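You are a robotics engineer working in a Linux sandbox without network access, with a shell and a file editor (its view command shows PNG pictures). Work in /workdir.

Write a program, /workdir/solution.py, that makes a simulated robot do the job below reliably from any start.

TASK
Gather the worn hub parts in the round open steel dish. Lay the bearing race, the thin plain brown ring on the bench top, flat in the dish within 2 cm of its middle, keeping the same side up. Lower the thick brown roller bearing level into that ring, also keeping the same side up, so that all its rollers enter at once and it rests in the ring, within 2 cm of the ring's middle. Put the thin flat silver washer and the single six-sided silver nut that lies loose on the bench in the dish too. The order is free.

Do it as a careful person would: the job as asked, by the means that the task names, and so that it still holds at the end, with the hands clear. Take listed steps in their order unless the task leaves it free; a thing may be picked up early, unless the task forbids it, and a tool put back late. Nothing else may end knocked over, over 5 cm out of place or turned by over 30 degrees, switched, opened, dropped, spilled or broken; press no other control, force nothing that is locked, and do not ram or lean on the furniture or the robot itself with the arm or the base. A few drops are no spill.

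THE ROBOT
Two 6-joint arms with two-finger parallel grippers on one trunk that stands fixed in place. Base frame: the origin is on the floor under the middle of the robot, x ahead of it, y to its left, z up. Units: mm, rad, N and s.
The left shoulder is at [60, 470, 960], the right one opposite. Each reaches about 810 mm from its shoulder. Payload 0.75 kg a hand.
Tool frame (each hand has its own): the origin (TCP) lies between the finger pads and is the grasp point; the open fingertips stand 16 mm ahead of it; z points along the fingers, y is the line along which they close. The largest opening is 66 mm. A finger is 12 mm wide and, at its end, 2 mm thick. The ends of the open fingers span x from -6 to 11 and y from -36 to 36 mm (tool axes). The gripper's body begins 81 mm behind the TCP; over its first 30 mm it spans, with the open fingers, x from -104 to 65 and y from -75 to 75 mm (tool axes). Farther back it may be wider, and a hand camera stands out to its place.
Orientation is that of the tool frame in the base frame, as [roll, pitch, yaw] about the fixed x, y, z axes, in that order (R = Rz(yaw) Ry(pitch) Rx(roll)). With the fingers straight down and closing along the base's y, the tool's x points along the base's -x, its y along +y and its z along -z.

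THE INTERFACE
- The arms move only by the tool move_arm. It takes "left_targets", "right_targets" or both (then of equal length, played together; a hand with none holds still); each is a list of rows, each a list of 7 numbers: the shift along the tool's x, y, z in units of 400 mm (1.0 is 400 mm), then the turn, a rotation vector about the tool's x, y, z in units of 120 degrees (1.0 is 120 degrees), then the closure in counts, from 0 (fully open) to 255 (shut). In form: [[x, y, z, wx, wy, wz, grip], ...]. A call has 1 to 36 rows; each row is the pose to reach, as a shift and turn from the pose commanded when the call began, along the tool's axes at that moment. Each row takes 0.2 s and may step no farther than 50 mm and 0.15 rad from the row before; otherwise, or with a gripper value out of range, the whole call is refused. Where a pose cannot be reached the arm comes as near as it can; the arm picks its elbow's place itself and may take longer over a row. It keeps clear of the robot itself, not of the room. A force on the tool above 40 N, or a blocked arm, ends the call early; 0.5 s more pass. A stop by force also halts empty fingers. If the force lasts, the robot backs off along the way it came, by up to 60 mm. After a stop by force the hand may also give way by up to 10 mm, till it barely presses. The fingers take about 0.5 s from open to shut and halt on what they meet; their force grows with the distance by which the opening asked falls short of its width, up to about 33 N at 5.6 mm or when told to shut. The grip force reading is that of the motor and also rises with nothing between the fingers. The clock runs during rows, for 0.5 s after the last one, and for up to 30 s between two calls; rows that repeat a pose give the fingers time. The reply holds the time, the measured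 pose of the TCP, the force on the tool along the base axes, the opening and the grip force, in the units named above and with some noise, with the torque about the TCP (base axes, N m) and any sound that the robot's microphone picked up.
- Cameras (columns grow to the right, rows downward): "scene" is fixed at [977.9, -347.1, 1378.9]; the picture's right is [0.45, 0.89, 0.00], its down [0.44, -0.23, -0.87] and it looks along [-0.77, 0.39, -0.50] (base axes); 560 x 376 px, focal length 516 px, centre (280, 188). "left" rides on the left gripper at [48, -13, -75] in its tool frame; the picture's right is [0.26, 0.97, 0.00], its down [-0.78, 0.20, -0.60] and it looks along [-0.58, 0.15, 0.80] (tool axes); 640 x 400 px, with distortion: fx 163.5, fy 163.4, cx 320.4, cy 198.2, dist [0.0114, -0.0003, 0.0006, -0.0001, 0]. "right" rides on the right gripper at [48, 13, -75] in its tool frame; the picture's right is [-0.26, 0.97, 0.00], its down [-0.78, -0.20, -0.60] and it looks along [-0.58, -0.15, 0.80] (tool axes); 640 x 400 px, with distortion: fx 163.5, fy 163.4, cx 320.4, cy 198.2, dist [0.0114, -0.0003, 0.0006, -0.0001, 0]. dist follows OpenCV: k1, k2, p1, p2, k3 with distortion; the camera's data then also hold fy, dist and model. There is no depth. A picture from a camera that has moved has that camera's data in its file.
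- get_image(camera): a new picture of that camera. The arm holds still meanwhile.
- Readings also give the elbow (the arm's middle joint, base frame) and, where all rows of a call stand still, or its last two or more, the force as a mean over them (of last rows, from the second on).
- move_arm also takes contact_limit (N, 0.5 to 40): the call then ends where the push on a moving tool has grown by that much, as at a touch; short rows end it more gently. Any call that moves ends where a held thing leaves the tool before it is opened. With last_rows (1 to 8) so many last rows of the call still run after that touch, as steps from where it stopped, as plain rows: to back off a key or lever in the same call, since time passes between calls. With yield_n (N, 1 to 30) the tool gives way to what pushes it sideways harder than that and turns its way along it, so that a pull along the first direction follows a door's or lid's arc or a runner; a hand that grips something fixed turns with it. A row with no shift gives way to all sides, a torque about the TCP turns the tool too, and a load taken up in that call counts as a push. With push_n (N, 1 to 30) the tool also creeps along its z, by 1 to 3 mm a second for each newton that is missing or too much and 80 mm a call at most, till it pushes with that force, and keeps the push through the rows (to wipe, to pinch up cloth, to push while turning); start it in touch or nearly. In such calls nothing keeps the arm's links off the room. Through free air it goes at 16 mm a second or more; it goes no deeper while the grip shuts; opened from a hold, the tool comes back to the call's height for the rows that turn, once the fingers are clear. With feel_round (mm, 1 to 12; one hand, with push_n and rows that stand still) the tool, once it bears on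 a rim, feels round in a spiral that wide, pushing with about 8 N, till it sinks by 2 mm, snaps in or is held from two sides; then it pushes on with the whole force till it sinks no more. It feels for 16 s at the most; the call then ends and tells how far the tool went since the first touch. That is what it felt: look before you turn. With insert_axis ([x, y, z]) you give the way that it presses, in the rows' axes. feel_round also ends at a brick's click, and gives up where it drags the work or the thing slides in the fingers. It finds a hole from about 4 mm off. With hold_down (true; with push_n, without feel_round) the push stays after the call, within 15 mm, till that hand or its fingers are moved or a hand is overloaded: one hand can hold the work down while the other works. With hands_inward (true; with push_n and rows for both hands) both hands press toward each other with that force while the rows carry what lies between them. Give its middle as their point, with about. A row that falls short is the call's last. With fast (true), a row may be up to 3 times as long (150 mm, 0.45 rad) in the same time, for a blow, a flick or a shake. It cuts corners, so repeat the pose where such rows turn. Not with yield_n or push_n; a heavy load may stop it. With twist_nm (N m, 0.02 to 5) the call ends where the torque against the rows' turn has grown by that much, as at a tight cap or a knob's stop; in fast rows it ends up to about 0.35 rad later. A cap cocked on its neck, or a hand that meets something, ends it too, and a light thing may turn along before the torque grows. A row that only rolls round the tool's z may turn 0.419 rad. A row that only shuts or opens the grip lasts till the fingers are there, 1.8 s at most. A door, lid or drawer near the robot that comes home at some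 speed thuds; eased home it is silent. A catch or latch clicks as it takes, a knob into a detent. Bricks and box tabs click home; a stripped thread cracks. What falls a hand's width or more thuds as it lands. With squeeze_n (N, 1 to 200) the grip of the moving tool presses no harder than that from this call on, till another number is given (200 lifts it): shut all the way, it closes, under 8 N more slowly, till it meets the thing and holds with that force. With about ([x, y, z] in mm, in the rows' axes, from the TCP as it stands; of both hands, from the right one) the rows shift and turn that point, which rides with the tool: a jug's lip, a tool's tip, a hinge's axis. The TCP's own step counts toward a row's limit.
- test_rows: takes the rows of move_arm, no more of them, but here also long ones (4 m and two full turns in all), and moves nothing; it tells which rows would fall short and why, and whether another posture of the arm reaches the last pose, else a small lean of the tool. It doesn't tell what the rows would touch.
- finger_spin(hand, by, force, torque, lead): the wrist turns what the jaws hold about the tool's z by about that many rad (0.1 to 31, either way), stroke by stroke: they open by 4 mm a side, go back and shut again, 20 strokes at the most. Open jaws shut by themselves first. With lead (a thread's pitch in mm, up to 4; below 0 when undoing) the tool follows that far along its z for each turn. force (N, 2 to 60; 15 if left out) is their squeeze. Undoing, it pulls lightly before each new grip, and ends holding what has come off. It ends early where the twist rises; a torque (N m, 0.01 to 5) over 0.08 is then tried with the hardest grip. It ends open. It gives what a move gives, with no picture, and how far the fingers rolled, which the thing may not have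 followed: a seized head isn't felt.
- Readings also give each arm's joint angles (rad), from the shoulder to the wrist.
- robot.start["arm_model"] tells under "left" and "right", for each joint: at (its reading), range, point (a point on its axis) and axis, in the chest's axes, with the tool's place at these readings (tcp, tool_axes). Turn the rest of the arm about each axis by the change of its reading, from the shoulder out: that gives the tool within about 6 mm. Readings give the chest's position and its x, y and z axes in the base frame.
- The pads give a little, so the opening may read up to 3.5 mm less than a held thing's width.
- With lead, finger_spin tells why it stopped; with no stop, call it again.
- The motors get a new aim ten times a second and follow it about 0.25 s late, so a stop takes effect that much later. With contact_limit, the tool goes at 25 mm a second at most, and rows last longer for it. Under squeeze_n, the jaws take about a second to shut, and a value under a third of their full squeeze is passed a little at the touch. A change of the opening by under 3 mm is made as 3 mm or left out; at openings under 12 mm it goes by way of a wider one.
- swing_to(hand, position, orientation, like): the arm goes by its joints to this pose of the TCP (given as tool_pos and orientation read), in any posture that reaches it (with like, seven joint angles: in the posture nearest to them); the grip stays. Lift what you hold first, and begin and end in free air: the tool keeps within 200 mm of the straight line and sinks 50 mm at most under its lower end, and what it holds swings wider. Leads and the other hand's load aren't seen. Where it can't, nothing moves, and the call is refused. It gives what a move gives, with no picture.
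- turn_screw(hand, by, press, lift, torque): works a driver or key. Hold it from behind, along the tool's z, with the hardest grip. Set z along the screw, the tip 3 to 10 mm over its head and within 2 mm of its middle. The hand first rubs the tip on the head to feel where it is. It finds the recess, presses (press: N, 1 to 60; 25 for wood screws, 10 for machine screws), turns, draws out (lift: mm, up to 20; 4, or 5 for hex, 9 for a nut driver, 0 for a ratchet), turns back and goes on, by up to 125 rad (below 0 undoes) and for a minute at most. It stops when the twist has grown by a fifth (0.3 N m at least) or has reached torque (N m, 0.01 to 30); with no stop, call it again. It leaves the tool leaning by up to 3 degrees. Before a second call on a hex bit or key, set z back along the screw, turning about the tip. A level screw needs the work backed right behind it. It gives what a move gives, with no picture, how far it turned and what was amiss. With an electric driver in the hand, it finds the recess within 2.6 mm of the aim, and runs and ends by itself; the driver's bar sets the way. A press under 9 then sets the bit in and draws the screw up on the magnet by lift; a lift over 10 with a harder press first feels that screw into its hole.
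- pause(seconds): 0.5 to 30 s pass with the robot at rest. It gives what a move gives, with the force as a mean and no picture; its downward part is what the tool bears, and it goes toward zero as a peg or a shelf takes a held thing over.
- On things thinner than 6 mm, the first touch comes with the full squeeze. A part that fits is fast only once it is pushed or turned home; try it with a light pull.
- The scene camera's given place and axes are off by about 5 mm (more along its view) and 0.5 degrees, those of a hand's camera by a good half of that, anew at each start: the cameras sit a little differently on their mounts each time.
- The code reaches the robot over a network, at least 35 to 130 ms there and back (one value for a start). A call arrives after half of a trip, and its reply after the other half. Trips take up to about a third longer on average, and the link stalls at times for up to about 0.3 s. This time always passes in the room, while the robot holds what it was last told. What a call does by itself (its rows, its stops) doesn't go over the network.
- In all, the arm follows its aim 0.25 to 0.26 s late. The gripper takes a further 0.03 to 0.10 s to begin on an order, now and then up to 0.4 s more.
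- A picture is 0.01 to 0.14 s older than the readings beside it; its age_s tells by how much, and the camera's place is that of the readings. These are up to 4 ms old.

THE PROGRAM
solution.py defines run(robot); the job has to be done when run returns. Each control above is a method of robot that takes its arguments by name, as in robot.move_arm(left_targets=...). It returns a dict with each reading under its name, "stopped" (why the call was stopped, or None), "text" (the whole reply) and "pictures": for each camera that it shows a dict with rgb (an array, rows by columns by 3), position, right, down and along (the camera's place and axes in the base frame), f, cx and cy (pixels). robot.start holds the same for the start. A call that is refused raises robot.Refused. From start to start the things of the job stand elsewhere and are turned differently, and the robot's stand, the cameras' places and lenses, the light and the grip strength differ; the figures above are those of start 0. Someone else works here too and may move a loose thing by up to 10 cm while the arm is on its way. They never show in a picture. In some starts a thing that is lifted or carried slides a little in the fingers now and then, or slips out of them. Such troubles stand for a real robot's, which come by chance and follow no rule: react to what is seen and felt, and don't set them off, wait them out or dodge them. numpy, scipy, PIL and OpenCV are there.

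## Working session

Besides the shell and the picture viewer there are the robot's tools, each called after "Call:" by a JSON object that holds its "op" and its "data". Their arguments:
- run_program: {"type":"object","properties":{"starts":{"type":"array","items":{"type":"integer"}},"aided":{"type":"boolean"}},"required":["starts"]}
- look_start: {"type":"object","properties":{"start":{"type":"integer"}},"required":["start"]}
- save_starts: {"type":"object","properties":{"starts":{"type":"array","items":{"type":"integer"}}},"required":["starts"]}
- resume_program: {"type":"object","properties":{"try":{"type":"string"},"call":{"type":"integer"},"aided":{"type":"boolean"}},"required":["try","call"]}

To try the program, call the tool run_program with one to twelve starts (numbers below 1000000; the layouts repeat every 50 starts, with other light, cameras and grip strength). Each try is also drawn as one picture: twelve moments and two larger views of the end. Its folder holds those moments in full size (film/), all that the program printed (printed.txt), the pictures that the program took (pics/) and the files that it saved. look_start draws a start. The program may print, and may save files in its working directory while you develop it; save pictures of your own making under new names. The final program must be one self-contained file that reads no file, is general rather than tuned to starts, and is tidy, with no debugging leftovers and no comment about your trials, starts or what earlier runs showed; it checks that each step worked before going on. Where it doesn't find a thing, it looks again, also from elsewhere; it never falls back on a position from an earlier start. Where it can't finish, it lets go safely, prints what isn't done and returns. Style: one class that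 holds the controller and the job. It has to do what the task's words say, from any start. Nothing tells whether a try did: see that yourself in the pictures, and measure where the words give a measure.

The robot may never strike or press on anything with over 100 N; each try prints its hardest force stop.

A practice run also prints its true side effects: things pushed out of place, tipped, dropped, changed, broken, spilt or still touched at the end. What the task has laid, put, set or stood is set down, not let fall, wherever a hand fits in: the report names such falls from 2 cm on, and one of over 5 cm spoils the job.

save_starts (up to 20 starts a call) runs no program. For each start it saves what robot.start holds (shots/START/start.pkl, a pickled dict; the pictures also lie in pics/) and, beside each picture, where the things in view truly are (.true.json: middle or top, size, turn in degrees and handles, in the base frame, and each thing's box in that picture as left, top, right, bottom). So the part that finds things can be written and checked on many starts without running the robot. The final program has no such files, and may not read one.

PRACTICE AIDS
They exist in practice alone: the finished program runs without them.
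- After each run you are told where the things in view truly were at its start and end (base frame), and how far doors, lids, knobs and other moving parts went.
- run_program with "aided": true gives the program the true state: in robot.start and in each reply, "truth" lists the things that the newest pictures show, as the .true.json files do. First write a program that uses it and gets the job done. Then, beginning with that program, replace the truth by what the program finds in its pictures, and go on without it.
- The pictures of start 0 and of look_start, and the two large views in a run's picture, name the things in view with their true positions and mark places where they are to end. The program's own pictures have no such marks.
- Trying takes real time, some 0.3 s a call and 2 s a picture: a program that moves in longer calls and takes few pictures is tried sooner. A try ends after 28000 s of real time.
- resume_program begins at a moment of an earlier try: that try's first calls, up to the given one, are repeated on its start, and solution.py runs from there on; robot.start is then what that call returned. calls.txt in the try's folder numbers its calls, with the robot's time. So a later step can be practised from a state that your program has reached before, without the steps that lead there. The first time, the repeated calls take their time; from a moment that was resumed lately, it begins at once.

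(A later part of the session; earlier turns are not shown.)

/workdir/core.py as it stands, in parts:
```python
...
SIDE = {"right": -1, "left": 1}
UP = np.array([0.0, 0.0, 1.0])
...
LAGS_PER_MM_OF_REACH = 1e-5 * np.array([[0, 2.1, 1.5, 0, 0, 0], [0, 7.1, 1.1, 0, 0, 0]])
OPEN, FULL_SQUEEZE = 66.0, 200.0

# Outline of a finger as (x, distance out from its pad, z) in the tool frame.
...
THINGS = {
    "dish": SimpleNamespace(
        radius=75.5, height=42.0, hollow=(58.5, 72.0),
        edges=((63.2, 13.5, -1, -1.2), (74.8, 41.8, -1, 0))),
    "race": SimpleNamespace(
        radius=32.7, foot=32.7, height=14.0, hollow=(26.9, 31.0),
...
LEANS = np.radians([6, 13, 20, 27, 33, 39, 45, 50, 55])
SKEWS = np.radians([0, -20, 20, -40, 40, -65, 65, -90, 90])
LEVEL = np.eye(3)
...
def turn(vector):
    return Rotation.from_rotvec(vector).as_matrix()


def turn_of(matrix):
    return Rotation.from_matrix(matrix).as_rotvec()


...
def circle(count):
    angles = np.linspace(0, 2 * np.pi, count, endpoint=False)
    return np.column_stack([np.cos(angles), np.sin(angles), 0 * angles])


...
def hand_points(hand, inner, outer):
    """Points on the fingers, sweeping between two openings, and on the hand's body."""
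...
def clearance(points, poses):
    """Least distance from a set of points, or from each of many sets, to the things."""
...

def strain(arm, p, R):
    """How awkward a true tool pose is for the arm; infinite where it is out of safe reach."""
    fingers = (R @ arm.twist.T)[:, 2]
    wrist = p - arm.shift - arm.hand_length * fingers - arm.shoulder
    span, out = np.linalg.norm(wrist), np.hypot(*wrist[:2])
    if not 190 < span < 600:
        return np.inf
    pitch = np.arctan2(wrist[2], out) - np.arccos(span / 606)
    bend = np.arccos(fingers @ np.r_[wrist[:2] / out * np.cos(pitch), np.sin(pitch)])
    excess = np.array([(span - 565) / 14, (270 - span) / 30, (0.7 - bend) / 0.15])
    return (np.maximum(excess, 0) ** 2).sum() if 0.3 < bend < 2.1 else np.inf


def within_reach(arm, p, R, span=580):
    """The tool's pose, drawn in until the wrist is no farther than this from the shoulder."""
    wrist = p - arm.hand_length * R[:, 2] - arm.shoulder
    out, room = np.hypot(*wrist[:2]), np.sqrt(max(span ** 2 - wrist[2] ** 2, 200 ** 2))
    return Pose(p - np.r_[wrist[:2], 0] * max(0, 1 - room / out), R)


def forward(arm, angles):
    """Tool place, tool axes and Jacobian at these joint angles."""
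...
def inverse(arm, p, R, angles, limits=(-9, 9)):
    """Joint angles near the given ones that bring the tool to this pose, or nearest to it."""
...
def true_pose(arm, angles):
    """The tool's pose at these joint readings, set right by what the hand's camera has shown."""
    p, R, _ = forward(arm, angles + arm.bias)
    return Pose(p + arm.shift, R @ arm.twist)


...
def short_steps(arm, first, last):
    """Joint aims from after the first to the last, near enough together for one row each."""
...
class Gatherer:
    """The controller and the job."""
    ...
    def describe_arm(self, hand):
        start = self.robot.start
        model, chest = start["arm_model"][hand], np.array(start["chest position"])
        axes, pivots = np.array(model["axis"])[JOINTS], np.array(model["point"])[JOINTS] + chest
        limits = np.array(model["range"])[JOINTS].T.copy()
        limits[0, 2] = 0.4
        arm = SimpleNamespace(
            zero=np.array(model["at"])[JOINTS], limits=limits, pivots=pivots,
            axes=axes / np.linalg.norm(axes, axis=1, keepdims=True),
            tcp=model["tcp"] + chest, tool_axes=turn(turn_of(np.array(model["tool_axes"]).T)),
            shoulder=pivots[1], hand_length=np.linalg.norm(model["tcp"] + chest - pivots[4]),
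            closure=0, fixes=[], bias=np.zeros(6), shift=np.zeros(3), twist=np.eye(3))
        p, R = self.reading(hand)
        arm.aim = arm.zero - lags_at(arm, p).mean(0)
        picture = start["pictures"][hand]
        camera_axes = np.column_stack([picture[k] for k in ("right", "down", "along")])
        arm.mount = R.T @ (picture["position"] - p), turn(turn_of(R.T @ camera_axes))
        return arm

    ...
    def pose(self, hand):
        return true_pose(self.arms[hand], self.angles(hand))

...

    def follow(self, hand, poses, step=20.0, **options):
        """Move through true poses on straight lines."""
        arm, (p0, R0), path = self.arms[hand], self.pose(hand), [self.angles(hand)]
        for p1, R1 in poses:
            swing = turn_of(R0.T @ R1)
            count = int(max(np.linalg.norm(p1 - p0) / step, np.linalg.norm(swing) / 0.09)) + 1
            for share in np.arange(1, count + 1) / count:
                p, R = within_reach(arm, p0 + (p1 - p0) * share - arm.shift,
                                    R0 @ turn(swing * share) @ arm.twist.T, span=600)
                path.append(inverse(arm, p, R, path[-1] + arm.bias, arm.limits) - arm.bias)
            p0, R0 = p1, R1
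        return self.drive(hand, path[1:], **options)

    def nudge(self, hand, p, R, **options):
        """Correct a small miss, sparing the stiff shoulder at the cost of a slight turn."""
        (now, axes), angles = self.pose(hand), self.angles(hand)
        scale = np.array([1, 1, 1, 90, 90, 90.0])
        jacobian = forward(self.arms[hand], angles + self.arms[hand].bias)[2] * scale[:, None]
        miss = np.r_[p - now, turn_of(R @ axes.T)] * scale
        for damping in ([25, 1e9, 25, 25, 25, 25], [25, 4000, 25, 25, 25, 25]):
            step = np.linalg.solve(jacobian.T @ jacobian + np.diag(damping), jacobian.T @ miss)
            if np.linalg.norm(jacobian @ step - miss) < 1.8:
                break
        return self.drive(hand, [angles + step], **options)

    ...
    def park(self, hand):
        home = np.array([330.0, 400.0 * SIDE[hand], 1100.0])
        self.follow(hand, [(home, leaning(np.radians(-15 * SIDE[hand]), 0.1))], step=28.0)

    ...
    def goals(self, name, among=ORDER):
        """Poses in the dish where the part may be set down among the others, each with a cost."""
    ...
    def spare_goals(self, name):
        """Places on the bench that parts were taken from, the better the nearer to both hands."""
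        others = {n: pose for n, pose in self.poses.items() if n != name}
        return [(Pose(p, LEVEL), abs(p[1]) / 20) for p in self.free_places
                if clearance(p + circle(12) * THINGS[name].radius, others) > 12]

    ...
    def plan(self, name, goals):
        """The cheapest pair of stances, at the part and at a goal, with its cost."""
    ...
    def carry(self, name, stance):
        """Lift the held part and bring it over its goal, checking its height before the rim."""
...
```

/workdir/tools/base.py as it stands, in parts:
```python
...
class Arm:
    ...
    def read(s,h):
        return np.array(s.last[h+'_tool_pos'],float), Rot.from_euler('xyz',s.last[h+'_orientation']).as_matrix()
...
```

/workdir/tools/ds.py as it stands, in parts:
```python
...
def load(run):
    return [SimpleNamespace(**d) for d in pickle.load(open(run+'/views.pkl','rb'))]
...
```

```bash
cd /workdir && awk '/HUNT race/{f=1} f' runs/054_start360/out.txt | grep -v ' find ' | head -90 | cut -c1-190
```

```text
   HUNT race [463.4   7.9 926.6] 55 TRUE [463.0, 10.0, 930.0] 53 [893.0, 967.0]
       ===== race 2 False
       plan race 13.07 ('left', array([39., 39.]), '5.5 7.6')
   IKMISS [ 428.    34.2 1012.4] [-2.1 -1.6 -0.2] 9 [  87   23  185  305    8 -275]
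   IKMISS [ 422.6   34.6 1009.9] [-15.3 -10.9  -1.3] 27 [  90   23  191  305   20 -297]
   IKMISS [ 417.3   35.  1007.3] [-31.1 -20.4  -2.6] 33 [  94   23  197  305   33 -299]
   IKMISS [ 411.9   35.4 1004.8] [-49.  -29.2  -3.8] 37 [  98   24  202  305   46 -296]
   IKMISS [ 406.6   35.8 1002.3] [-68.6 -36.7  -4.9] 40 [ 102   25  208  305   59 -292]
   IKMISS [401.3  36.1 999.8] [-89.8 -42.6  -5.8] 43 [ 106   26  213  305   72 -287]
   IKMISS [395.9  36.5 997.2] [-112.1  -46.5   -6.6] 47 [ 111   28  218  305   84 -281]
   98 t262 l to [394.5  35.9 997.3] err [37.6 -3.3 20.6] [ 26.9  -1.2 -24.5] el 1.79 F [ 13 -11  -6] w 66.1 0.0
   99 look l sup 817 shift [-1.4 -0.1 -0.2] twist [-0.1 -0.4 -0.2] cpu 1.0
   IKMISS [ 434.1   32.7 1012.1] [-0.9 -0.7 -0.1] 4 [  86   24  183  305    8 -269]
   IKMISS [ 434.3   31.8 1006.5] [-10.   -7.5  -0.9] 20 [  88   26  187  305   18 -289]
   IKMISS [ 434.5   30.8 1000.9] [-20.8 -14.9  -1.8] 26 [  90   28  190  305   29 -292]
   IKMISS [434.8  29.9 995.3] [-32.7 -22.2  -2.7] 29 [  92   30  193  305   40 -290]
   IKMISS [435.   28.9 989.8] [-45.7 -29.2  -3.5] 32 [  95   33  196  305   51 -287]
   IKMISS [435.2  28.  984.2] [-59.6 -35.8  -4.3] 35 [  97   36  199  305   61 -283]
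   IKMISS [435.4  27.1 978.6] [-74.3 -41.8  -5. ] 37 [ 100   39  201  305   71 -278]
   IKMISS [435.6  26.1 973. ] [-89.7 -47.   -5.6] 40 [ 102   42  203  305   81 -273]
  102 t284 l to [434.2  26.  972.8] err [41.6 21.6 16.2] [ 27.9   2.3 -17.9] el 1.74 F [-6  5  3] w 66.1 0.2
  105 t293 l to [434.2  26.  972.8] err [  6.7 -21.2  60.6] [  3.3   3.2 -30.2] el 1.75 F [ 2 -2  1] w 66.1 0.1
  107 t302 l to [434.2  26.  972.8] err [-31.  -19.   43.1] [ 11.4   0.2 -40.7] el 1.81 F [ 10 -10  -4] w 66.1 0.1
  110 t313 l to [434.2  26.  972.8] err [-84.8 -11.1  53.4] [ 17.8  -2.5 -58.4] el 1.80 F [ 8 -8 -2] w 66.1 0.0
  113 t328 l to [434.2  26.  972.8] err [-130.6   18.1   88.5] [ 17.4  -2.9 -79.3] el 1.71 F [ 9 -8  0] w 66.1 0.2
  114 look l sup 819 shift [-1.9 -0.8  0.4] twist [-0.1 -0.3 -0.2] cpu 1.0
  118 t351 l to [443.1   3.9 956.9] err [-147.4   46.7  104.4] [ 18.4  -0.5 -88.2] el 1.62 F [ 6 -5 -3] w 24.7 0.1
  122 t361 l to [ 323.7   98.  1099.2] err [ -45.  -141.4  182.5] [-6.6 37.5 -8.5] el 0.51 F [ -9   8 -12] w 24.7 0.0
   IKMISS [ 334.3   -8.1 1184.2] [-0.  0. -0.] 5 [  75   45   84 -218 -145  305]
   IKMISS [ 341.    -3.8 1172.1] [-0.  0. -0.] 7 [  76   44   86 -227 -144  305]
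   IKMISS [ 347.7    0.6 1160.1] [-0.  0. -0.] 8 [  77   42   88 -236 -142  305]
   IKMISS [ 354.5    4.9 1148. ] [-0. -0. -0.] 10 [  78   42   90 -245 -141  305]
   IKMISS [ 361.2    9.3 1136. ] [ 0. -0.  0.] 12 [  79   41   91 -255 -139  305]
   IKMISS [ 367.9   13.6 1124. ] [ 0. -0.  0.] 14 [  81   41   93 -264 -138  305]
   IKMISS [ 374.6   18.  1111.9] [ 0. -0.  0.] 16 [  82   41   94 -274 -137  305]
   IKMISS [ 381.4   22.3 1099.9] [ 0. -0.  0.] 19 [  84   41   95 -283 -136  305]
   IKMISS [ 388.1   26.7 1087.8] [ 0. -0.  0.] 21 [  86   42   96 -293 -136  305]
   IKMISS [ 394.8   31.  1075.8] [ 0. -0.  0.] 24 [  88   43   96 -302 -135  305]
   IKMISS [ 401.5   35.4 1063.7] [-9.8 -7.6  1.1] 26 [  90   44   99 -305 -133  305]
   IKMISS [ 408.3   39.7 1051.7] [-24.9 -18.7   2.7] 29 [  92   44  103 -305 -130  305]
   IKMISS [ 415.    44.  1039.6] [-40.3 -29.3   4.3] 33 [  94   44  106 -305 -127  305]
  125 t366 l to [ 413.    43.3 1040. ] err [-210.2  -49.5  207.3] [-57.1  57.8 -57.3] el 0.74 F [ 15 -16   6] w 65.5 0.1
  126 look l sup 25 shift [-1.9 -0.8  0.4] twist [-0.1 -0.3 -0.2] cpu 0.4
   IKMISS [ 262.9   11.7 1195.1] [ 3.1 -5.4  1.6] 2 [  79   59   61 -196 -183  302]
   IKMISS [ 277.4   16.  1182.1] [ 4.3 -7.   2.1] 2 [  78   60   59 -204 -183  299]
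   IKMISS [ 291.9   20.3 1169.2] [ 4.7 -7.2  2.1] 3 [  77   60   59 -213 -183  296]
   IKMISS [ 306.4   24.6 1156.2] [ 4.1 -6.   1.6] 2 [  76   60   59 -222 -183  292]
  128 t373 l to [ 435.1   62.5 1040. ] err [-188.  -113.6  150.2] [-32.2  71.7 -13.1] el 0.63 F [-5  7 -2] w 65.5 0.0
  129 look l sup 96 shift [-2.  -0.5  0.5] twist [-0.  -0.3 -0.3] cpu 0.5
   IKMISS [ 316.1  -35.5 1134.5] [-0.  0. -0.] 4 [  82   57   77 -223 -150  305]
   IKMISS [ 325.7  -33.4 1126.5] [-0.  0. -0.] 6 [  83   55   78 -232 -147  305]
   IKMISS [ 335.4  -31.3 1118.6] [-0.  0. -0.] 7 [  84   54   80 -241 -144  305]
   IKMISS [ 345.   -29.2 1110.7] [-0.  0. -0.] 9 [  85   53   80 -250 -141  305]
   IKMISS [ 354.6  -27.1 1102.8] [-0. -0.  0.] 11 [  86   53   81 -259 -139  305]
   IKMISS [ 364.2  -25.  1094.9] [ 0. -0.  0.] 13 [  87   53   82 -269 -136  305]
   IKMISS [ 373.9  -22.9 1087. ] [ 0. -0.  0.] 16 [  89   53   82 -278 -134  305]
   IKMISS [ 383.5  -20.7 1079. ] [ 0. -0.  0.] 19 [  90   53   82 -288 -132  305]
   IKMISS [ 393.1  -18.6 1071.1] [ 0. -0.  0.] 22 [  92   55   82 -298 -130  305]
   IKMISS [ 402.7  -16.5 1063.2] [-4.3 -3.1  0.5] 24 [  94   55   83 -305 -128  305]
   IKMISS [ 412.3  -14.4 1055.3] [-20.8 -14.3   2.2] 27 [  96   55   86 -305 -123  305]
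   IKMISS [ 422.   -12.3 1047.4] [-37.7 -24.9   3.9] 30 [  98   54   90 -305 -119  305]
   IKMISS [ 431.6  -10.2 1039.5] [-54.9 -35.1   5.7] 34 [  99   54   93 -305 -114  305]
  131 t380 l to [ 429.6  -10.7 1040. ] err [-182.4  -36.7  128.7] [-45.8  60.1 -55.5] el 0.59 F [ 22 -22   8] w 65.5 0.0
  132 look l sup 117 shift [-1.8 -0.7  0.5] twist [-0.1 -0.3 -0.2] cpu 0.4
  134 t393 l to [ 458.7   13.2 1040. ] err [-180.1  -61.3   36.3] [-22.3  66.  -27.6] el 0.62 F [-1  2 -3] w 65.5 0.1
  135 look l sup 142 shift [-1.2 -0.7  0.7] twist [-0.1 -0.3 -0.3] cpu 0.4
   IKMISS [ 331.2  400.7 1099.3] [ -4.3 -16.3   1.5] 6 [  25  -32  177 -305 -159  305]
  137 t395 l to [ 330.  400. 1100.] err [ -58.3 -425.1  -30.6] [-71.9  40.  -64.4] el 0.80 F [ 19 -20   1] w 65.5 0.0
  138 t398 r to [ 467.9 -116.1 1040. ] err [ 0.3 -0.9  0.6] [0.  0.1 0. ] el 0.99 F [-17 -14  -8] w 66.1 0.1
  139 look r sup 1746 shift [-8.3  3.6 -0.6] twist [0. 0. 0.] cpu 1.4
   STOP 140 move_arm stopped in row 10 (right hand): the force on the tool passed its limit at 40 N (the readings are from after the stop) (hand on the other arm); the commanded pose is now 
  140 t402 r to [ 449.8  -96.2 1040. ] err [ 17.  -23.1   4.3] [-1.9 -0.9  3.3] el 1.01 F [10  8  6] w 66.1 0.1
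  141 t404 r to [ 449.8  -96.2 1040. ] err [ 15.9 -19.8   2.2] [-0.3 -0.3 -2.6] el 1.00 F [ -7 -25  -3] w 66.1 0.1
  142 look r sup 2038 shift [-7.9  3.5 -0.4] twist [-0. -0.  0.] cpu 1.6
   HUNT race [463.8  28.5 900. ] 0 TRUE [465.0, 27.0, 907.0] 0 [900.0, 914.0]
       ===== race 3 False
       plan race 5.35 ('right', array([33., 33.]), '0.9 4.5')
   STOP 143 move_arm stopped in row 7 (right hand): the force on the tool passed its limit at 40 N (the readings are from after the stop) (hand on the other arm); the commanded pose is now t
  143 t408 r to [ 418.3   20.  1011.3] err [  75.3 -117.7   21.8] [ -3.2   4.5 -23.2] el 1.08 F [-5 -5 -4] w 66.1 0.2
  144 t410 r to [ 418.3   20.  1011.3] err [ 51.8 -43.   13. ] [ 1.2 -0.3 -8.7] el 1.07 F [  6 -33   4] w 66.1 0.2
  145 look r sup 965 shift [-7.7  4.  -0.2] twist [-0.  -0.1  0. ] cpu 1.0
   STOP 146 move_arm stopped in row 8 (right hand): the force on the tool passed its limit at 40 N (the readings are from after the stop) (hand on the other arm); the commanded pose is now t
  146 t414 r to [438.8  45.1 949.4] err [ 49.3 -57.1  62.4] [  3.9  -1.3 -10.1] el 1.03 F [3 2 1] w 66.1 0.1
  147 t416 r to [438.8  45.1 949.4] err [ 57.5 -49.3  51.7] [  5.5  -1.8 -10.6] el 1.02 F [  1 -35  14] w 66.1 0.1
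  148 t418 r to [438.8  45.1 949.4] err [ 57.1 -48.8  48.5] [  5.2  -1.1 -10.9] el 1.01 F [ 10 -26  18] w 66.1 0.3
  149 t421 r to [438.8  45.1 949.4] err [ 56.7 -50.   46.9] [  4.9  -1.2 -10.7] el 1.02 F [  3 -33  15] w 66.1 0.0
  150 t423 r to [438.8  45.1 949.4] err [ 56.6 -49.6  45.9] [  4.8  -1.2 -10.3] el 1.02 F [  0 -36  13] w 66.1 0.0
  151 look r sup 714 shift [-7.7  4.4 -0.2] twist [-0.  0.  0.] cpu 0.9
  153 t429 r to [438.8  45.4 921.4] err [ 59.1 -48.5  67.1] [  6.3  -2.6 -10.3] el 1.08 F [ 12 -19  27] w 23.9 0.0
  154 t432 r to [ 470.5  -29.5 1048.8] err [  7.  -15.6  11.5] [-1.7 -1.7  1.8] el 1.16 F [15 16  5] w 23.9 0.1
```

View /workdir/runs/054_start360/film.png

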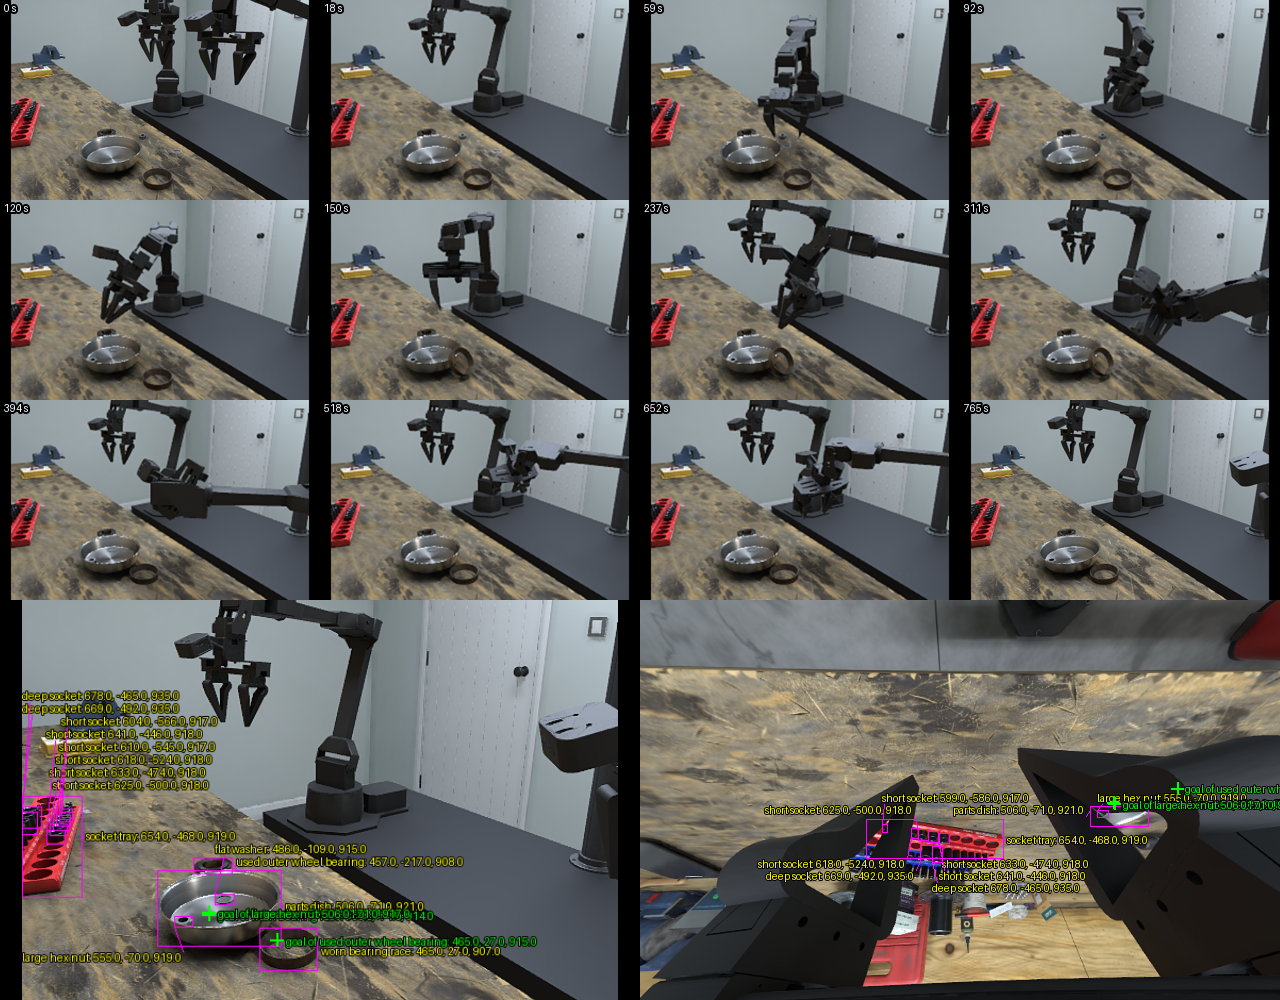

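```bash
cd /workdir && cat > /tmp/w.py <<'E'
import sys,glob,pickle,numpy as np
sys.path.insert(0,'/workdir'); import core as c
np.set_printoptions(precision=2,suppress=True,linewidth=200)
def wrist(arm,p,R):
    fingers=R[:,2]; w=p-arm.hand_length*fingers-arm.shoulder
    span,out=np.linalg.norm(w),np.hypot(*w[:2])
    pitch=np.arctan2(w[2],out)-np.arccos(min(span/606,1))
    f=np.r_[w[:2]/out*np.cos(pitch),np.sin(pitch)]; s=np.cross(c.UP,w)/out; u=np.cross(s,f)
    h=np.cross(f,fingers)
    return np.arctan2(fingers@s,fingers@u),np.arccos(fingers@f),np.arctan2(h@R[:,0],h@R[:,1])
rows=[]
for run in sorted(glob.glob('runs/03[5-9]*')+glob.glob('runs/04[0-8]*')+glob.glob('runs/05[34]*')):
    try: D,A=pickle.load(open(run+'/drives.pkl','rb'))
    except Exception: continue
    Q=np.vstack([d['path'] for d in D])
    print(run[5:],'roll1 %.2f bend %.2f..%.2f roll2 %.2f'%(np.abs(Q[:,3]).max(),Q[:,4].min(),Q[:,4].max(),np.abs(Q[:,5]).max()),end=' | ')
    if '360' in run: continue
    for d in D[::3]:
        arm=c.SimpleNamespace(**A[d['hand']]); q=d['path'][-1]; p,R,_=c.forward(arm,q)
        rows.append([c.SIDE[d['hand']],*q[3:],*wrist(arm,p,R)])
rows=np.array(rows); print(); print(arm.limits); print(rows[np.random.default_rng(0).choice(len(rows),8)])
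for k in range(3): print(k,np.percentile(np.abs(rows[:,1+k])-np.abs(rows[:,4+k]),[0,5,50,95,100]))
E
python3 /tmp/w.py
```

```text
035_start200 roll1 0.60 bend 0.55..1.92 roll2 0.96 | 035_start201 roll1 0.18 bend 0.64..1.77 roll2 0.76 | 035_start202 roll1 0.39 bend 0.60..1.88 roll2 0.97 | 035_start203 roll1 0.18 bend 0.87..1.78 roll2 0.75 | 035_start204 roll1 0.93 bend 0.57..1.84 roll2 1.60 | 035_start205 roll1 0.88 bend 0.53..2.26 roll2 1.01 | 035_start206 roll1 0.88 bend 0.68..1.97 roll2 1.43 | 035_start207 roll1 0.18 bend 0.84..1.78 roll2 1.18 | 035_start208 roll1 0.18 bend 0.72..1.95 roll2 0.97 | 035_start209 roll1 0.19 bend 0.80..1.92 roll2 0.77 | 036_start205 roll1 0.44 bend 0.61..1.87 roll2 0.99 | 037_start210 roll1 0.87 bend 0.58..1.89 roll2 1.51 | 037_start211 roll1 0.89 bend 0.67..1.84 roll2 1.57 | 037_start212 roll1 0.18 bend 0.73..1.78 roll2 0.80 | 037_start213 roll1 0.19 bend 0.83..1.77 roll2 0.81 | 037_start214 roll1 0.80 bend 0.58..1.92 roll2 1.44 | 037_start215 roll1 0.18 bend 0.71..1.88 roll2 0.82 | 037_start216 roll1 1.15 bend 0.56..1.98 roll2 1.74 | 037_start217 roll1 0.82 bend 0.64..1.94 roll2 1.42 | 037_start218 roll1 0.18 bend 0.70..1.90 roll2 0.63 | 037_start219 roll1 0.76 bend 0.66..1.92 roll2 1.26 | 038_start220 roll1 0.18 bend 0.67..1.79 roll2 0.75 | 038_start221 roll1 0.88 bend 0.62..1.99 roll2 1.55 | 038_start222 roll1 0.18 bend 0.69..1.78 roll2 0.73 | 038_start223 roll1 0.18 bend 0.76..1.78 roll2 1.20 | 038_start224 roll1 0.73 bend 0.62..1.98 roll2 1.33 | 038_start225 roll1 1.09 bend 0.64..1.86 roll2 1.60 | 038_start226 roll1 0.19 bend 0.83..1.88 roll2 0.82 | 038_start227 roll1 0.18 bend 0.62..1.88 roll2 0.95 | 038_start228 roll1 0.88 bend 0.58..2.00 roll2 1.37 | 038_start229 roll1 0.18 bend 0.81..1.90 roll2 0.74 | 039_start224 roll1 0.93 bend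 0.65..1.98 roll2 1.53 | 040_start211 roll1 1.06 bend 0.53..1.84 roll2 1.66 | 040_start258 roll1 0.21 bend 0.82..1.88 roll2 1.33 | 040_start274 roll1 0.73 bend 0.64..1.84 roll2 1.32 | 041_start211 roll1 0.90 bend 0.67..1.84 roll2 1.61 | 041_start253 roll1 0.18 bend 0.75..1.78 roll2 0.72 | 041_start255 roll1 0.37 bend 0.60..1.86 roll2 0.99 | 041_start262 roll1 0.18 bend 0.72..1.96 roll2 1.00 | 041_start266 roll1 1.16 bend 0.53..1.93 roll2 1.73 | 041_start269 roll1 0.45 bend 0.72..1.79 roll2 0.81 | 045_start80 roll1 1.39 bend 0.73..2.02 roll2 2.16 | 046_start301 roll1 1.32 bend 0.77..2.20 roll2 2.01 | 046_start305 roll1 1.43 bend 0.76..2.02 roll2 2.11 | 046_start316 roll1 1.38 bend 0.83..1.95 roll2 1.91 | 047_start351 roll1 1.39 bend 0.63..1.93 roll2 2.10 | 047_start80 roll1 1.44 bend 0.54..2.00 roll2 2.24 | 048_start302 roll1 1.17 bend 0.71..1.77 roll2 1.23 | 048_start303 roll1 0.18 bend 0.80..1.78 roll2 0.75 | 048_start304 roll1 1.06 bend 0.35..1.89 roll2 1.77 | 048_start306 roll1 1.44 bend 0.68..1.77 roll2 0.78 | 048_start307 roll1 0.18 bend 0.85..2.01 roll2 1.16 | 048_start309 roll1 0.20 bend 0.87..1.94 roll2 1.23 | 053_start302 roll1 0.38 bend 0.60..1.77 roll2 0.86 | 054_start353 roll1 0.80 bend 0.71..1.78 roll2 1.29 | 054_start354 roll1 0.94 bend 0.43..1.81 roll2 2.18 | 054_start355 roll1 2.10 bend 0.61..1.85 roll2 2.09 | 054_start356 roll1 1.45 bend 0.68..1.93 roll2 2.15 | 054_start357 roll1 3.07 bend -1.48..2.14 roll2 3.06 | 054_start358 roll1 2.42 bend 0.27..1.88 roll2 2.74 | 054_start359 roll1 0.33 bend 0.85..1.88 roll2 0.99 | 054_start360 roll1 3.13 bend -1.82..1.91 roll2 3.05 | 
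[[-3.05 -1.82  0.4  -3.05 -1.83 -3.05]
 [ 3.05  1.22  3.11  3.05  2.2   3.05]]
[[ 1.    0.11  1.42 -0.47 -0.11  1.43  0.46]
 [-1.    0.    1.59 -0.01  0.    1.6  -0.01]
 [ 1.   -0.41  1.03  1.01  0.41  1.04 -1.01]
 [ 1.    0.09  0.77  0.05 -0.09  0.77 -0.05]
 [-1.    0.03  1.47  0.01  0.03  1.48  0.01]
 [-1.   -0.01  0.98  0.02 -0.01  0.99  0.02]
 [-1.    0.    1.59 -0.01  0.    1.6  -0.01]
 [-1.    0.04  1.41 -0.02  0.04  1.41 -0.02]]
0 [-0.   -0.    0.    0.    0.03]
1 [-0.02 -0.01 -0.   -0.    0.02]
2 [-0.02 -0.    0.    0.01  0.04]
```

```bash
cd /workdir && python3 - <<'E'
s=open('core.py').read()
old=s[s.index('def strain(arm, p, R):'):s.index('def within_reach(')]
new='''def strain(arm, p, R):
    """How awkward a true tool pose is for the arm; infinite where it is out of safe reach."""
    _, closing, fingers = arm.twist @ R.T
    wrist = p - arm.shift - arm.hand_length * fingers - arm.shoulder
    span, out = np.linalg.norm(wrist), np.hypot(*wrist[:2])
    if not 190 < span < 600:
        return np.inf
    pitch = np.arctan2(wrist[2], out) - np.arccos(span / 606)
    forearm = np.r_[wrist[:2] / out * np.cos(pitch), np.sin(pitch)]
    bend = np.arccos(fingers @ forearm)
    if not 0.3 < bend < 2.1:
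        return np.inf
    hinge = np.cross(forearm, fingers) / np.sin(bend)
    rolls = np.arccos(np.clip([hinge @ np.cross(UP, wrist) / out, hinge @ closing], -1, 1))
    excess = np.r_[(span - 565) / 14, (270 - span) / 30, (0.7 - bend) / 0.15,
                   (rolls - MOST_ROLLS) / 0.2 + 2]
    return (np.maximum(excess, 0) ** 2).sum() if (rolls < MOST_ROLLS).all() else np.inf


'''
s=s.replace(old,new)
s=s.replace("OPEN, FULL_SQUEEZE = 66.0, 200.0\n","MOST_ROLLS = np.array([1.75, 2.8])\nOPEN, FULL_SQUEEZE = 66.0, 200.0\n")
open('core.py','w').write(s)
E
cat > /tmp/feas.py <<'E'
import sys,pickle,numpy as np,importlib.util,time
from multiprocessing import Pool
def load(f):
    sp=importlib.util.spec_from_file_location('m',f); m=importlib.util.module_from_spec(sp); sp.loader.exec_module(m); m.log=lambda *a:None; return m
D,A=pickle.load(open('/workdir/runs/054_start359/drives.pkl','rb'))
def case(a):
    var,kind,dish,phi=a
    c=load('/workdir/tools/core_v10.py' if var=='old' else '/workdir/core.py')
    if var=='wide': c.SKEWS=np.radians([0,-20,20,-40,40,-65,65,-90,90,-115,115,-140,140,-160,160])
    g=c.Gatherer.__new__(c.Gatherer); g.arms={h:c.SimpleNamespace(**A[h]) for h in A}; g.failed_stances=[]
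    d=np.array([*dish,900.]); out=np.array([np.cos(phi),np.sin(phi),0]); P=c.Pose
    g.poses={'dish':P(d,c.LEVEL),'washer':P(d+[-10,-44,14],c.LEVEL),'nut':P(d+[-42,20,14],c.LEVEL)}
    g.free_places=[np.r_[dish[0]-170,dish[1]+60,900.],np.r_[dish[0]-160,dish[1]-70,900.],np.r_[dish[0]-40,dish[1]+160,900.],np.r_[dish[0]-60,dish[1]-190,900.]]
    tilt=lambda deg:c.turn(np.cross(c.UP,out)*np.radians(deg))
    if kind=='race': name='race'; g.poses['race']=P(d+out*82+[0,0,26],tilt(52))
    else:
        name='bearing'; g.poses['race']=P(d+[8,4,14],c.LEVEL)
        g.poses['bearing']=P(d+out*{'b74':89,'b63':85,'bin':106}[kind]+[0,0,23],tilt({'b74':74,'b63':63,'bin':-74}[kind]))
    cost,pick,put=g.plan(name,g.goals(name))
    if cost>60: cost=g.plan(name,g.spare_goals(name))[0]+1000
    return cost
if __name__=='__main__':
    dishes=[(470,-70),(520,-115),(440,20),(480,-225),(560,0),(480,90)]
    phis=np.radians([-90,-115,-140,-165,165,140,115,90])
    for kind in sys.argv[2].split(','):
        for var in sys.argv[1].split(','):
            with Pool(8) as p: r=np.array(p.map(case,[(var,kind,d,f) for d in dishes for f in phis])).reshape(len(dishes),-1)
            print(kind,var,'direct',(r<60).sum(),'relay',((r>=1000)&(r<1060)).sum(),'tight',((r>=1060)&np.isfinite(r)).sum(),'none',np.isinf(r).sum(),' by direction', ((r<60)|((r>=1000)&(r<1060))).sum(0),flush=True)
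E
nproc; time OMP_NUM_THREADS=1 python3 /tmp/feas.py old,new,wide race,b74,b63,bin
```

```text
2
race old direct 47 relay 1 tight 0 none 0  by direction [6 6 6 6 6 6 6 6]
race new direct 44 relay 1 tight 2 none 1  by direction [6 6 4 6 6 5 6 6]
race wide direct 47 relay 1 tight 0 none 0  by direction [6 6 6 6 6 6 6 6]
b74 old direct 26 relay 1 tight 0 none 21  by direction [5 1 2 4 6 4 1 4]
b74 new direct 26 relay 1 tight 0 none 21  by direction [5 1 2 4 6 4 1 4]
b74 wide direct 44 relay 4 tight 0 none 0  by direction [6 6 6 6 6 6 6 6]
b63 old direct 48 relay 0 tight 0 none 0  by direction [6 6 6 6 6 6 6 6]
b63 new direct 38 relay 3 tight 0 none 7  by direction [6 5 4 5 6 5 4 6]
b63 wide direct 46 relay 0 tight 0 none 2  by direction [6 6 5 6 6 5 6 6]
bin old direct 0 relay 0 tight 36 none 12  by direction [0 0 0 0 0 0 0 0]
bin new direct 0 relay 0 tight 36 none 12  by direction [0 0 0 0 0 0 0 0]
bin wide direct 0 relay 0 tight 38 none 10  by direction [0 0 0 0 0 0 0 0]
real	0m51.089s
user	1m37.068s
sys	0m3.695s
```

```bash
cd /workdir && python3 - <<'E'
s=open('core.py').read()
s=s.replace("SKEWS = np.radians([0, -20, 20, -40, 40, -65, 65, -90, 90])","SKEWS = np.radians([0, -20, 20, -40, 40, -65, 65, -90, 90, -115, 115, -140, 140, -160, 160])")
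old=s[s.index('    def follow(self, hand'):s.index('    def nudge(')]
new='''    def follow(self, hand, poses, step=20.0, **options):
        """Move through true poses on straight lines, rolling the tool the way its joint allows."""
        arm, (p0, R0), path = self.arms[hand], self.pose(hand), [self.angles(hand)]
        for p1, R1 in poses:
            swing = turn_of(R0.T @ R1)
            count = int(max(np.linalg.norm(p1 - p0) / step, np.linalg.norm(swing) / 0.09)) + 1
            shares = np.arange(1, count + 1) / count
            for share in shares:
                p, R = within_reach(arm, p0 + (p1 - p0) * share - arm.shift,
                                    R0 @ turn(swing * share) @ arm.twist.T, span=600)
                path.append(inverse(arm, p, R, path[-1] + arm.bias, arm.limits) - arm.bias)
            overwound = 2 * np.pi * round(path[-1][5] / (2 * np.pi))
            for angles, share in zip(path[-count:], shares):
                angles[5] -= overwound * share
            p0, R0 = p1, R1
        return self.drive(hand, path[1:], **options)

'''
s=s.replace(old,new)
s=s.replace("        limits[0, 2] = 0.4\n","        limits[0, 2], limits[:, 5] = 0.4, (-np.inf, np.inf)\n")
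open('core.py','w').write(s)
E
cat > /tmp/sim.py <<'E'
import sys,pickle,numpy as np
from multiprocessing import Pool
sys.path.insert(0,'/workdir'); import core as c
c.log=lambda *a:None
np.set_printoptions(precision=2,suppress=True,linewidth=200)
D,A=pickle.load(open('/workdir/runs/054_start359/drives.pkl','rb'))
class Sim(c.Gatherer):
    def __init__(s):
        s.arms={h:c.SimpleNamespace(**A[h]) for h in A}; s.failed_stances=[]; s.active=None; s.sightings={}; s.set_down=set(); s.rec=[]; s.w=66; s.held=None; s.phase=''
        for a in s.arms.values(): a.limits=a.limits.copy(); a.limits[:,5]=(-np.inf,np.inf)
        s.q={h:s.arms[h].zero.copy() for h in A}
    def angles(s,h): return s.q[h].copy()
    def width(s,h): return s.w
    def set_fingers(s,h,w,**k): s.w=w
    def shut(s,h,q): s.w=np.mean(c.THINGS[s.name].held)
    def holds(s,h,n): return True
    def look(s,h): return None
    def track_all(s,v,n): return True
    def drive(s,h,path,**k):
        full=[]; last=s.q[h]
        for q in path: full+=c.short_steps(s.arms[h],last,q); last=q
        for q in full:
            p,R=c.true_pose(s.arms[h],q); pts=p+c.hand_points(h,s.w,s.w)@R.T
            gap=float(c.clearance(pts,{'dish':s.poses['dish']})); pg=99
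            if s.held is not None:
                th=c.THINGS[s.name]; rim=np.vstack([c.circle(24)*th.foot,c.circle(24)*th.radius+c.UP*th.height])
                pg=float(c.clearance(p+(rim-s.held.p)@s.held.R@R.T,{'dish':s.poses['dish']}))
            s.rec.append((s.phase,abs(q[3]),q[4],abs(q[5]),gap,pts[:,2].min()-900,pg))
        s.q[h]=np.array(path[-1]); return True
def case(a):
    kind,dish,phi=a
    g=Sim()
    d=np.array([*dish,900.]); out=np.array([np.cos(phi),np.sin(phi),0]); P=c.Pose
    g.poses={'dish':P(d,c.LEVEL),'washer':P(d+[-10,-44,14],c.LEVEL),'nut':P(d+[-42,20,14],c.LEVEL)}
    g.free_places=[np.r_[dish[0]-170,dish[1]+60,900.],np.r_[dish[0]-160,dish[1]-70,900.],np.r_[dish[0]-40,dish[1]+160,900.],np.r_[dish[0]-60,dish[1]-190,900.]]
    tilt=lambda deg:c.turn(np.cross(c.UP,out)*np.radians(deg))
    if kind=='race': name='race'; g.poses['race']=P(d+out*82+[0,0,26],tilt(52))
    else:
        name='bearing'; g.poses['race']=P(d+[8,4,14],c.LEVEL)
        g.poses['bearing']=P(d+out*{'b74':89,'b63':85}[kind]+[0,0,23],tilt({'b74':74,'b63':63}[kind]))
    g.name=name
    cost,pick,put=g.plan(name,g.goals(name))
    if cost>60: cost,pick,put=g.plan(name,g.spare_goals(name))
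    if pick is None: return a,None
    for h in c.HANDS: g.park(h)
    g.rec=[]; g.phase='pick'; ok=g.pick(name,pick); g.held=pick.grip
    f=g.follow
    def follow(*a,**k):
        r=f(*a,**k); g.phase='carry'; return r
    g.follow=follow; g.phase='lift'; g.carry(name,put)
    p,R=g.pose(put.hand); err=np.linalg.norm((p-put.tool.p)[:2]),np.linalg.norm(c.turn_of(R.T@put.tool.R))
    X=np.array([r[1:] for r in g.rec]); ph=np.array([r[0] for r in g.rec])
    return a,(cost,np.degrees(np.arccos(-pick.grip.R[2,2])),X[:,0].max(),X[:,1].min(),X[:,1].max(),X[:,2].max(),X[ph=='pick',3].min(),X[ph=='lift',3].min(),X[ph=='carry',3].min(),X[:,4].min(),X[ph=='carry',5].min(),*err)
if __name__=='__main__':
    dishes=[(470,-70),(520,-115),(440,20),(480,-225),(560,0),(480,90)]
    phis=np.radians([-90,-115,-140,-165,165,140,115,90])
    print('cost lean roll1 bendmin bendmax roll2 | gap pick lift carry | height | partgap | err')
    for kind in sys.argv[1].split(','):
        with Pool(2) as p: R=p.map(case,[(kind,d,f) for d in dishes for f in phis])
        n=0
        for a,r in R:
            if r is None: print(kind,a[1],round(np.degrees(a[2])),'none'); continue
            if r[2]>2.3 or r[3]<0.2 or r[4]>2.15 or r[5]>3.0 or min(r[6:9])<1.5 or r[9]<0 or r[10]<5 or r[11]>5 or r[12]>0.05: print(kind,a[1],round(np.degrees(a[2])),np.array(r)); n+=1
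        print(kind,'flagged',n,'of',len(R))
E
time OMP_NUM_THREADS=1 python3 /tmp/sim.py race,b74,b63
```

```text
cost lean roll1 bendmin bendmax roll2 | gap pick lift carry | height | partgap | errmultiprocessing.pool.RemoteTraceback: 
"""
Traceback (most recent call last):
  File "/tmp/sim.py", line 46, in case
    g.rec=[]; g.phase='pick'; ok=g.pick(name,pick); g.held=pick.grip
                                 ~~~~~~^^^^^^^^^^^
  File "/workdir/core.py", line 1156, in pick
    log("closed", self.width(hand), self.reply[hand + "_grip_force"], self.pose(hand).p - p)
                                    ^^^^^^^^^^
AttributeError: 'Sim' object has no attribute 'reply'
"""

The above exception was the direct cause of the following exception:

Traceback (most recent call last):
  File "/tmp/sim.py", line 59, in <module>
    with Pool(2) as p: R=p.map(case,[(kind,d,f) for d in dishes for f in phis])
                         ~~~~~^^^^^^^^^^^^^^^^^^^^^^^^^^^^^^^^^^^^^^^^^^^^^^^^^
AttributeError: 'Sim' object has no attribute 'reply'

real	0m2.514s
user	0m4.162s
sys	0m0.079s
```

```bash
cd /workdir && sed -i "s/s.held=None; s.phase=''/s.held=None; s.phase=''; s.reply={'left_grip_force':0,'right_grip_force':0}/" /tmp/sim.py && time OMP_NUM_THREADS=1 python3 /tmp/sim.py race,b74,b63; cp /tmp/sim.py /tmp/feas.py tools/
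```

```text
cost lean roll1 bendmin bendmax roll2 | gap pick lift carry | height | partgap | err
race (470, -70) -90 [ 3.82 13.    1.34  0.81  1.52  1.27 17.47 22.44 21.33 -1.23 17.73  0.    0.  ]
race (470, -70) -140 [28.99 20.    0.27  0.53  1.61  2.8   6.9   9.08 41.81 28.69  2.57  0.    0.  ]
race (520, -115) -140 [35.08 13.    0.27  0.36  1.59  2.74  5.96  9.11 40.73 28.91  2.69  0.    0.  ]
race (520, -115) 140 [ 4.85 20.    0.87  1.2   1.57  0.38 16.86 21.76 22.68 -1.25 19.31  0.    0.  ]
race (520, -115) 90 [ 3.88 20.    1.43  0.78  1.53  1.47 13.63 17.32 44.58 -1.03 39.48  0.    0.  ]
race (440, 20) -165 [ 4.77 13.    1.17  1.1   1.54  1.08 17.5  22.47 21.39 -1.3  18.38  0.    0.  ]
race (480, -225) -90 [ 3.19  6.    1.01  1.14  1.53  1.3  16.34 21.2  21.3  -0.47 17.3   0.    0.  ]
race (480, -225) 165 [ 3.09  6.    1.31  1.    1.51  1.23 16.85 21.82 20.66 -1.91 16.69  0.    0.  ]
race (480, -225) 115 [ 4.   20.    0.82  1.02  1.68  0.15 16.96 21.89 22.67 -1.56 18.7   0.    0.  ]
race (560, 0) 165 [13.92 39.    0.62  0.53  1.56  2.42 17.84 22.73 21.83 -1.67 19.92  0.    0.  ]
race (480, 90) -140 [ 4.77 13.    0.81  1.37  1.69  0.44 16.14 20.96 23.04 -0.18 18.43  0.    0.  ]
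race (480, 90) 140 [33.45 13.    0.42  0.36  1.61  2.77  5.91  9.12 35.79 28.97  2.75  0.    0.  ]
race flagged 12 of 48
b74 (470, -70) -140 [17.36 33.    1.41  0.35  1.58  2.58 21.89 26.44 22.34 -1.76 21.7   0.    0.  ]
b74 (470, -70) 140 [ 4.07 20.    1.13  1.23  1.73  0.57 21.65 27.01 21.99 -1.94 15.35  0.    0.  ]
b74 (520, -115) -140 [17.51 33.    1.3   0.33  1.56  2.58 22.07 26.29 21.97 -0.96 21.47  0.    0.  ]
b74 (440, 20) -140 [ 4.84 45.    0.84  0.96  1.58  1.2  22.49 26.02 20.46 -0.37 16.37  0.    0.  ]
b74 (440, 20) -165 [ 4.27 20.    1.19  1.18  1.58  0.57 21.86 26.63 21.47 -0.15 16.03  0.    0.  ]
b74 (440, 20) 90 [ 8.32 20.    1.54  0.7   1.59  0.51 21.77 26.76 20.47 -0.77 15.39  0.    0.  ]
b74 (480, -225) -90 [ 4.31 20.    1.2   1.04  1.59  0.27 21.7  26.9  21.15 -1.44 15.71  0.    0.  ]
b74 (560, 0) -140 [21.92 27.    1.45  0.3   1.58  2.72 21.88 26.5  45.36 -1.23 29.24  0.    0.  ]
b74 (560, 0) 140 [21.91 27.    1.41  0.29  1.59  2.71 21.88 26.5  46.86 -1.23 31.67  0.    0.  ]
b74 (480, 90) -115 [ 7.06 55.    1.1   0.87  1.57  1.53 22.47 26.04 20.56 -1.45 16.16  0.    0.  ]
b74 (480, 90) 140 [17.51 33.    1.38  0.35  1.59  2.6  22.09 26.27 21.21 -0.86 21.19  0.    0.  ]
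b74 flagged 11 of 48
b63 (470, -70) -90 [ 4.34 20.    1.31  0.66  1.57  0.29 15.19 23.24 22.08 -1.12 16.99  0.    0.  ]
b63 (470, -70) -140 [11.14 55.    0.9   0.92  1.55  1.17 14.16 21.67 22.16 -0.7  17.61  0.    0.  ]
b63 (470, -70) -165 [ 4.65 39.    1.03  0.69  1.55  0.42 14.85 22.76 22.33 -0.95 17.32  0.    0.  ]
b63 (470, -70) 140 [ 1.59 20.    1.08  1.23  1.62  0.28 15.61 23.65 22.88 -1.86 16.77  0.    0.  ]
b63 (470, -70) 115 [ 4.44 50.    1.03  0.9   1.56  1.34 14.44 22.2  22.5  -1.02 16.94  0.    0.  ]
b63 (520, -115) -140 none
b63 (440, 20) -115 [10.81 55.    1.06  0.88  1.56  1.48 14.08 21.43 22.53 -0.2  17.39  0.    0.  ]
b63 (440, 20) -140 [ 2.07 33.    0.98  0.85  1.56  0.25 14.68 22.59 23.   -0.74 17.16  0.    0.  ]
b63 (440, 20) -165 [ 2.46 20.    1.19  1.04  1.56  0.21 15.62 23.66 22.34 -1.87 17.18  0.    0.  ]
b63 (440, 20) 165 [ 2.96 33.    1.2   0.8   1.56  0.24 14.97 22.93 22.33 -1.23 17.21  0.    0.  ]
b63 (440, 20) 115 [18.37 20.    1.24  0.47  1.55  2.71 14.74 22.72 23.75 -0.15 22.29  0.    0.  ]
b63 (480, -225) -165 [16.16 13.    1.59  0.35  1.58  2.51 14.98 22.93 24.83 -0.6  21.18  0.    0.  ]
b63 (480, -225) 165 [ 0.47  6.    1.5   0.98  1.51  1.4  14.2  20.65 23.69 -0.51 17.02  0.    0.  ]
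b63 (480, -225) 140 [ 0.85  6.    1.19  1.26  1.66  1.14 14.11 21.34 22.61 -1.96 16.83  0.    0.  ]
b63 (480, 90) -115 [ 3.89 50.    1.04  0.89  1.56  1.39 14.6  22.42 22.35 -1.45 17.49  0.    0.  ]
b63 (480, 90) -140 [ 1.94 27.    1.1   0.98  1.56  0.28 15.51 23.49 22.43 -1.94 17.17  0.    0.  ]
b63 (480, 90) 165 [ 6.98 45.    0.99  0.58  1.55  0.54 14.71 22.58 22.3  -1.19 17.25  0.    0.  ]
b63 (480, 90) 140 none
b63 flagged 16 of 48
real	0m16.215s
user	0m30.302s
sys	0m0.101s
```

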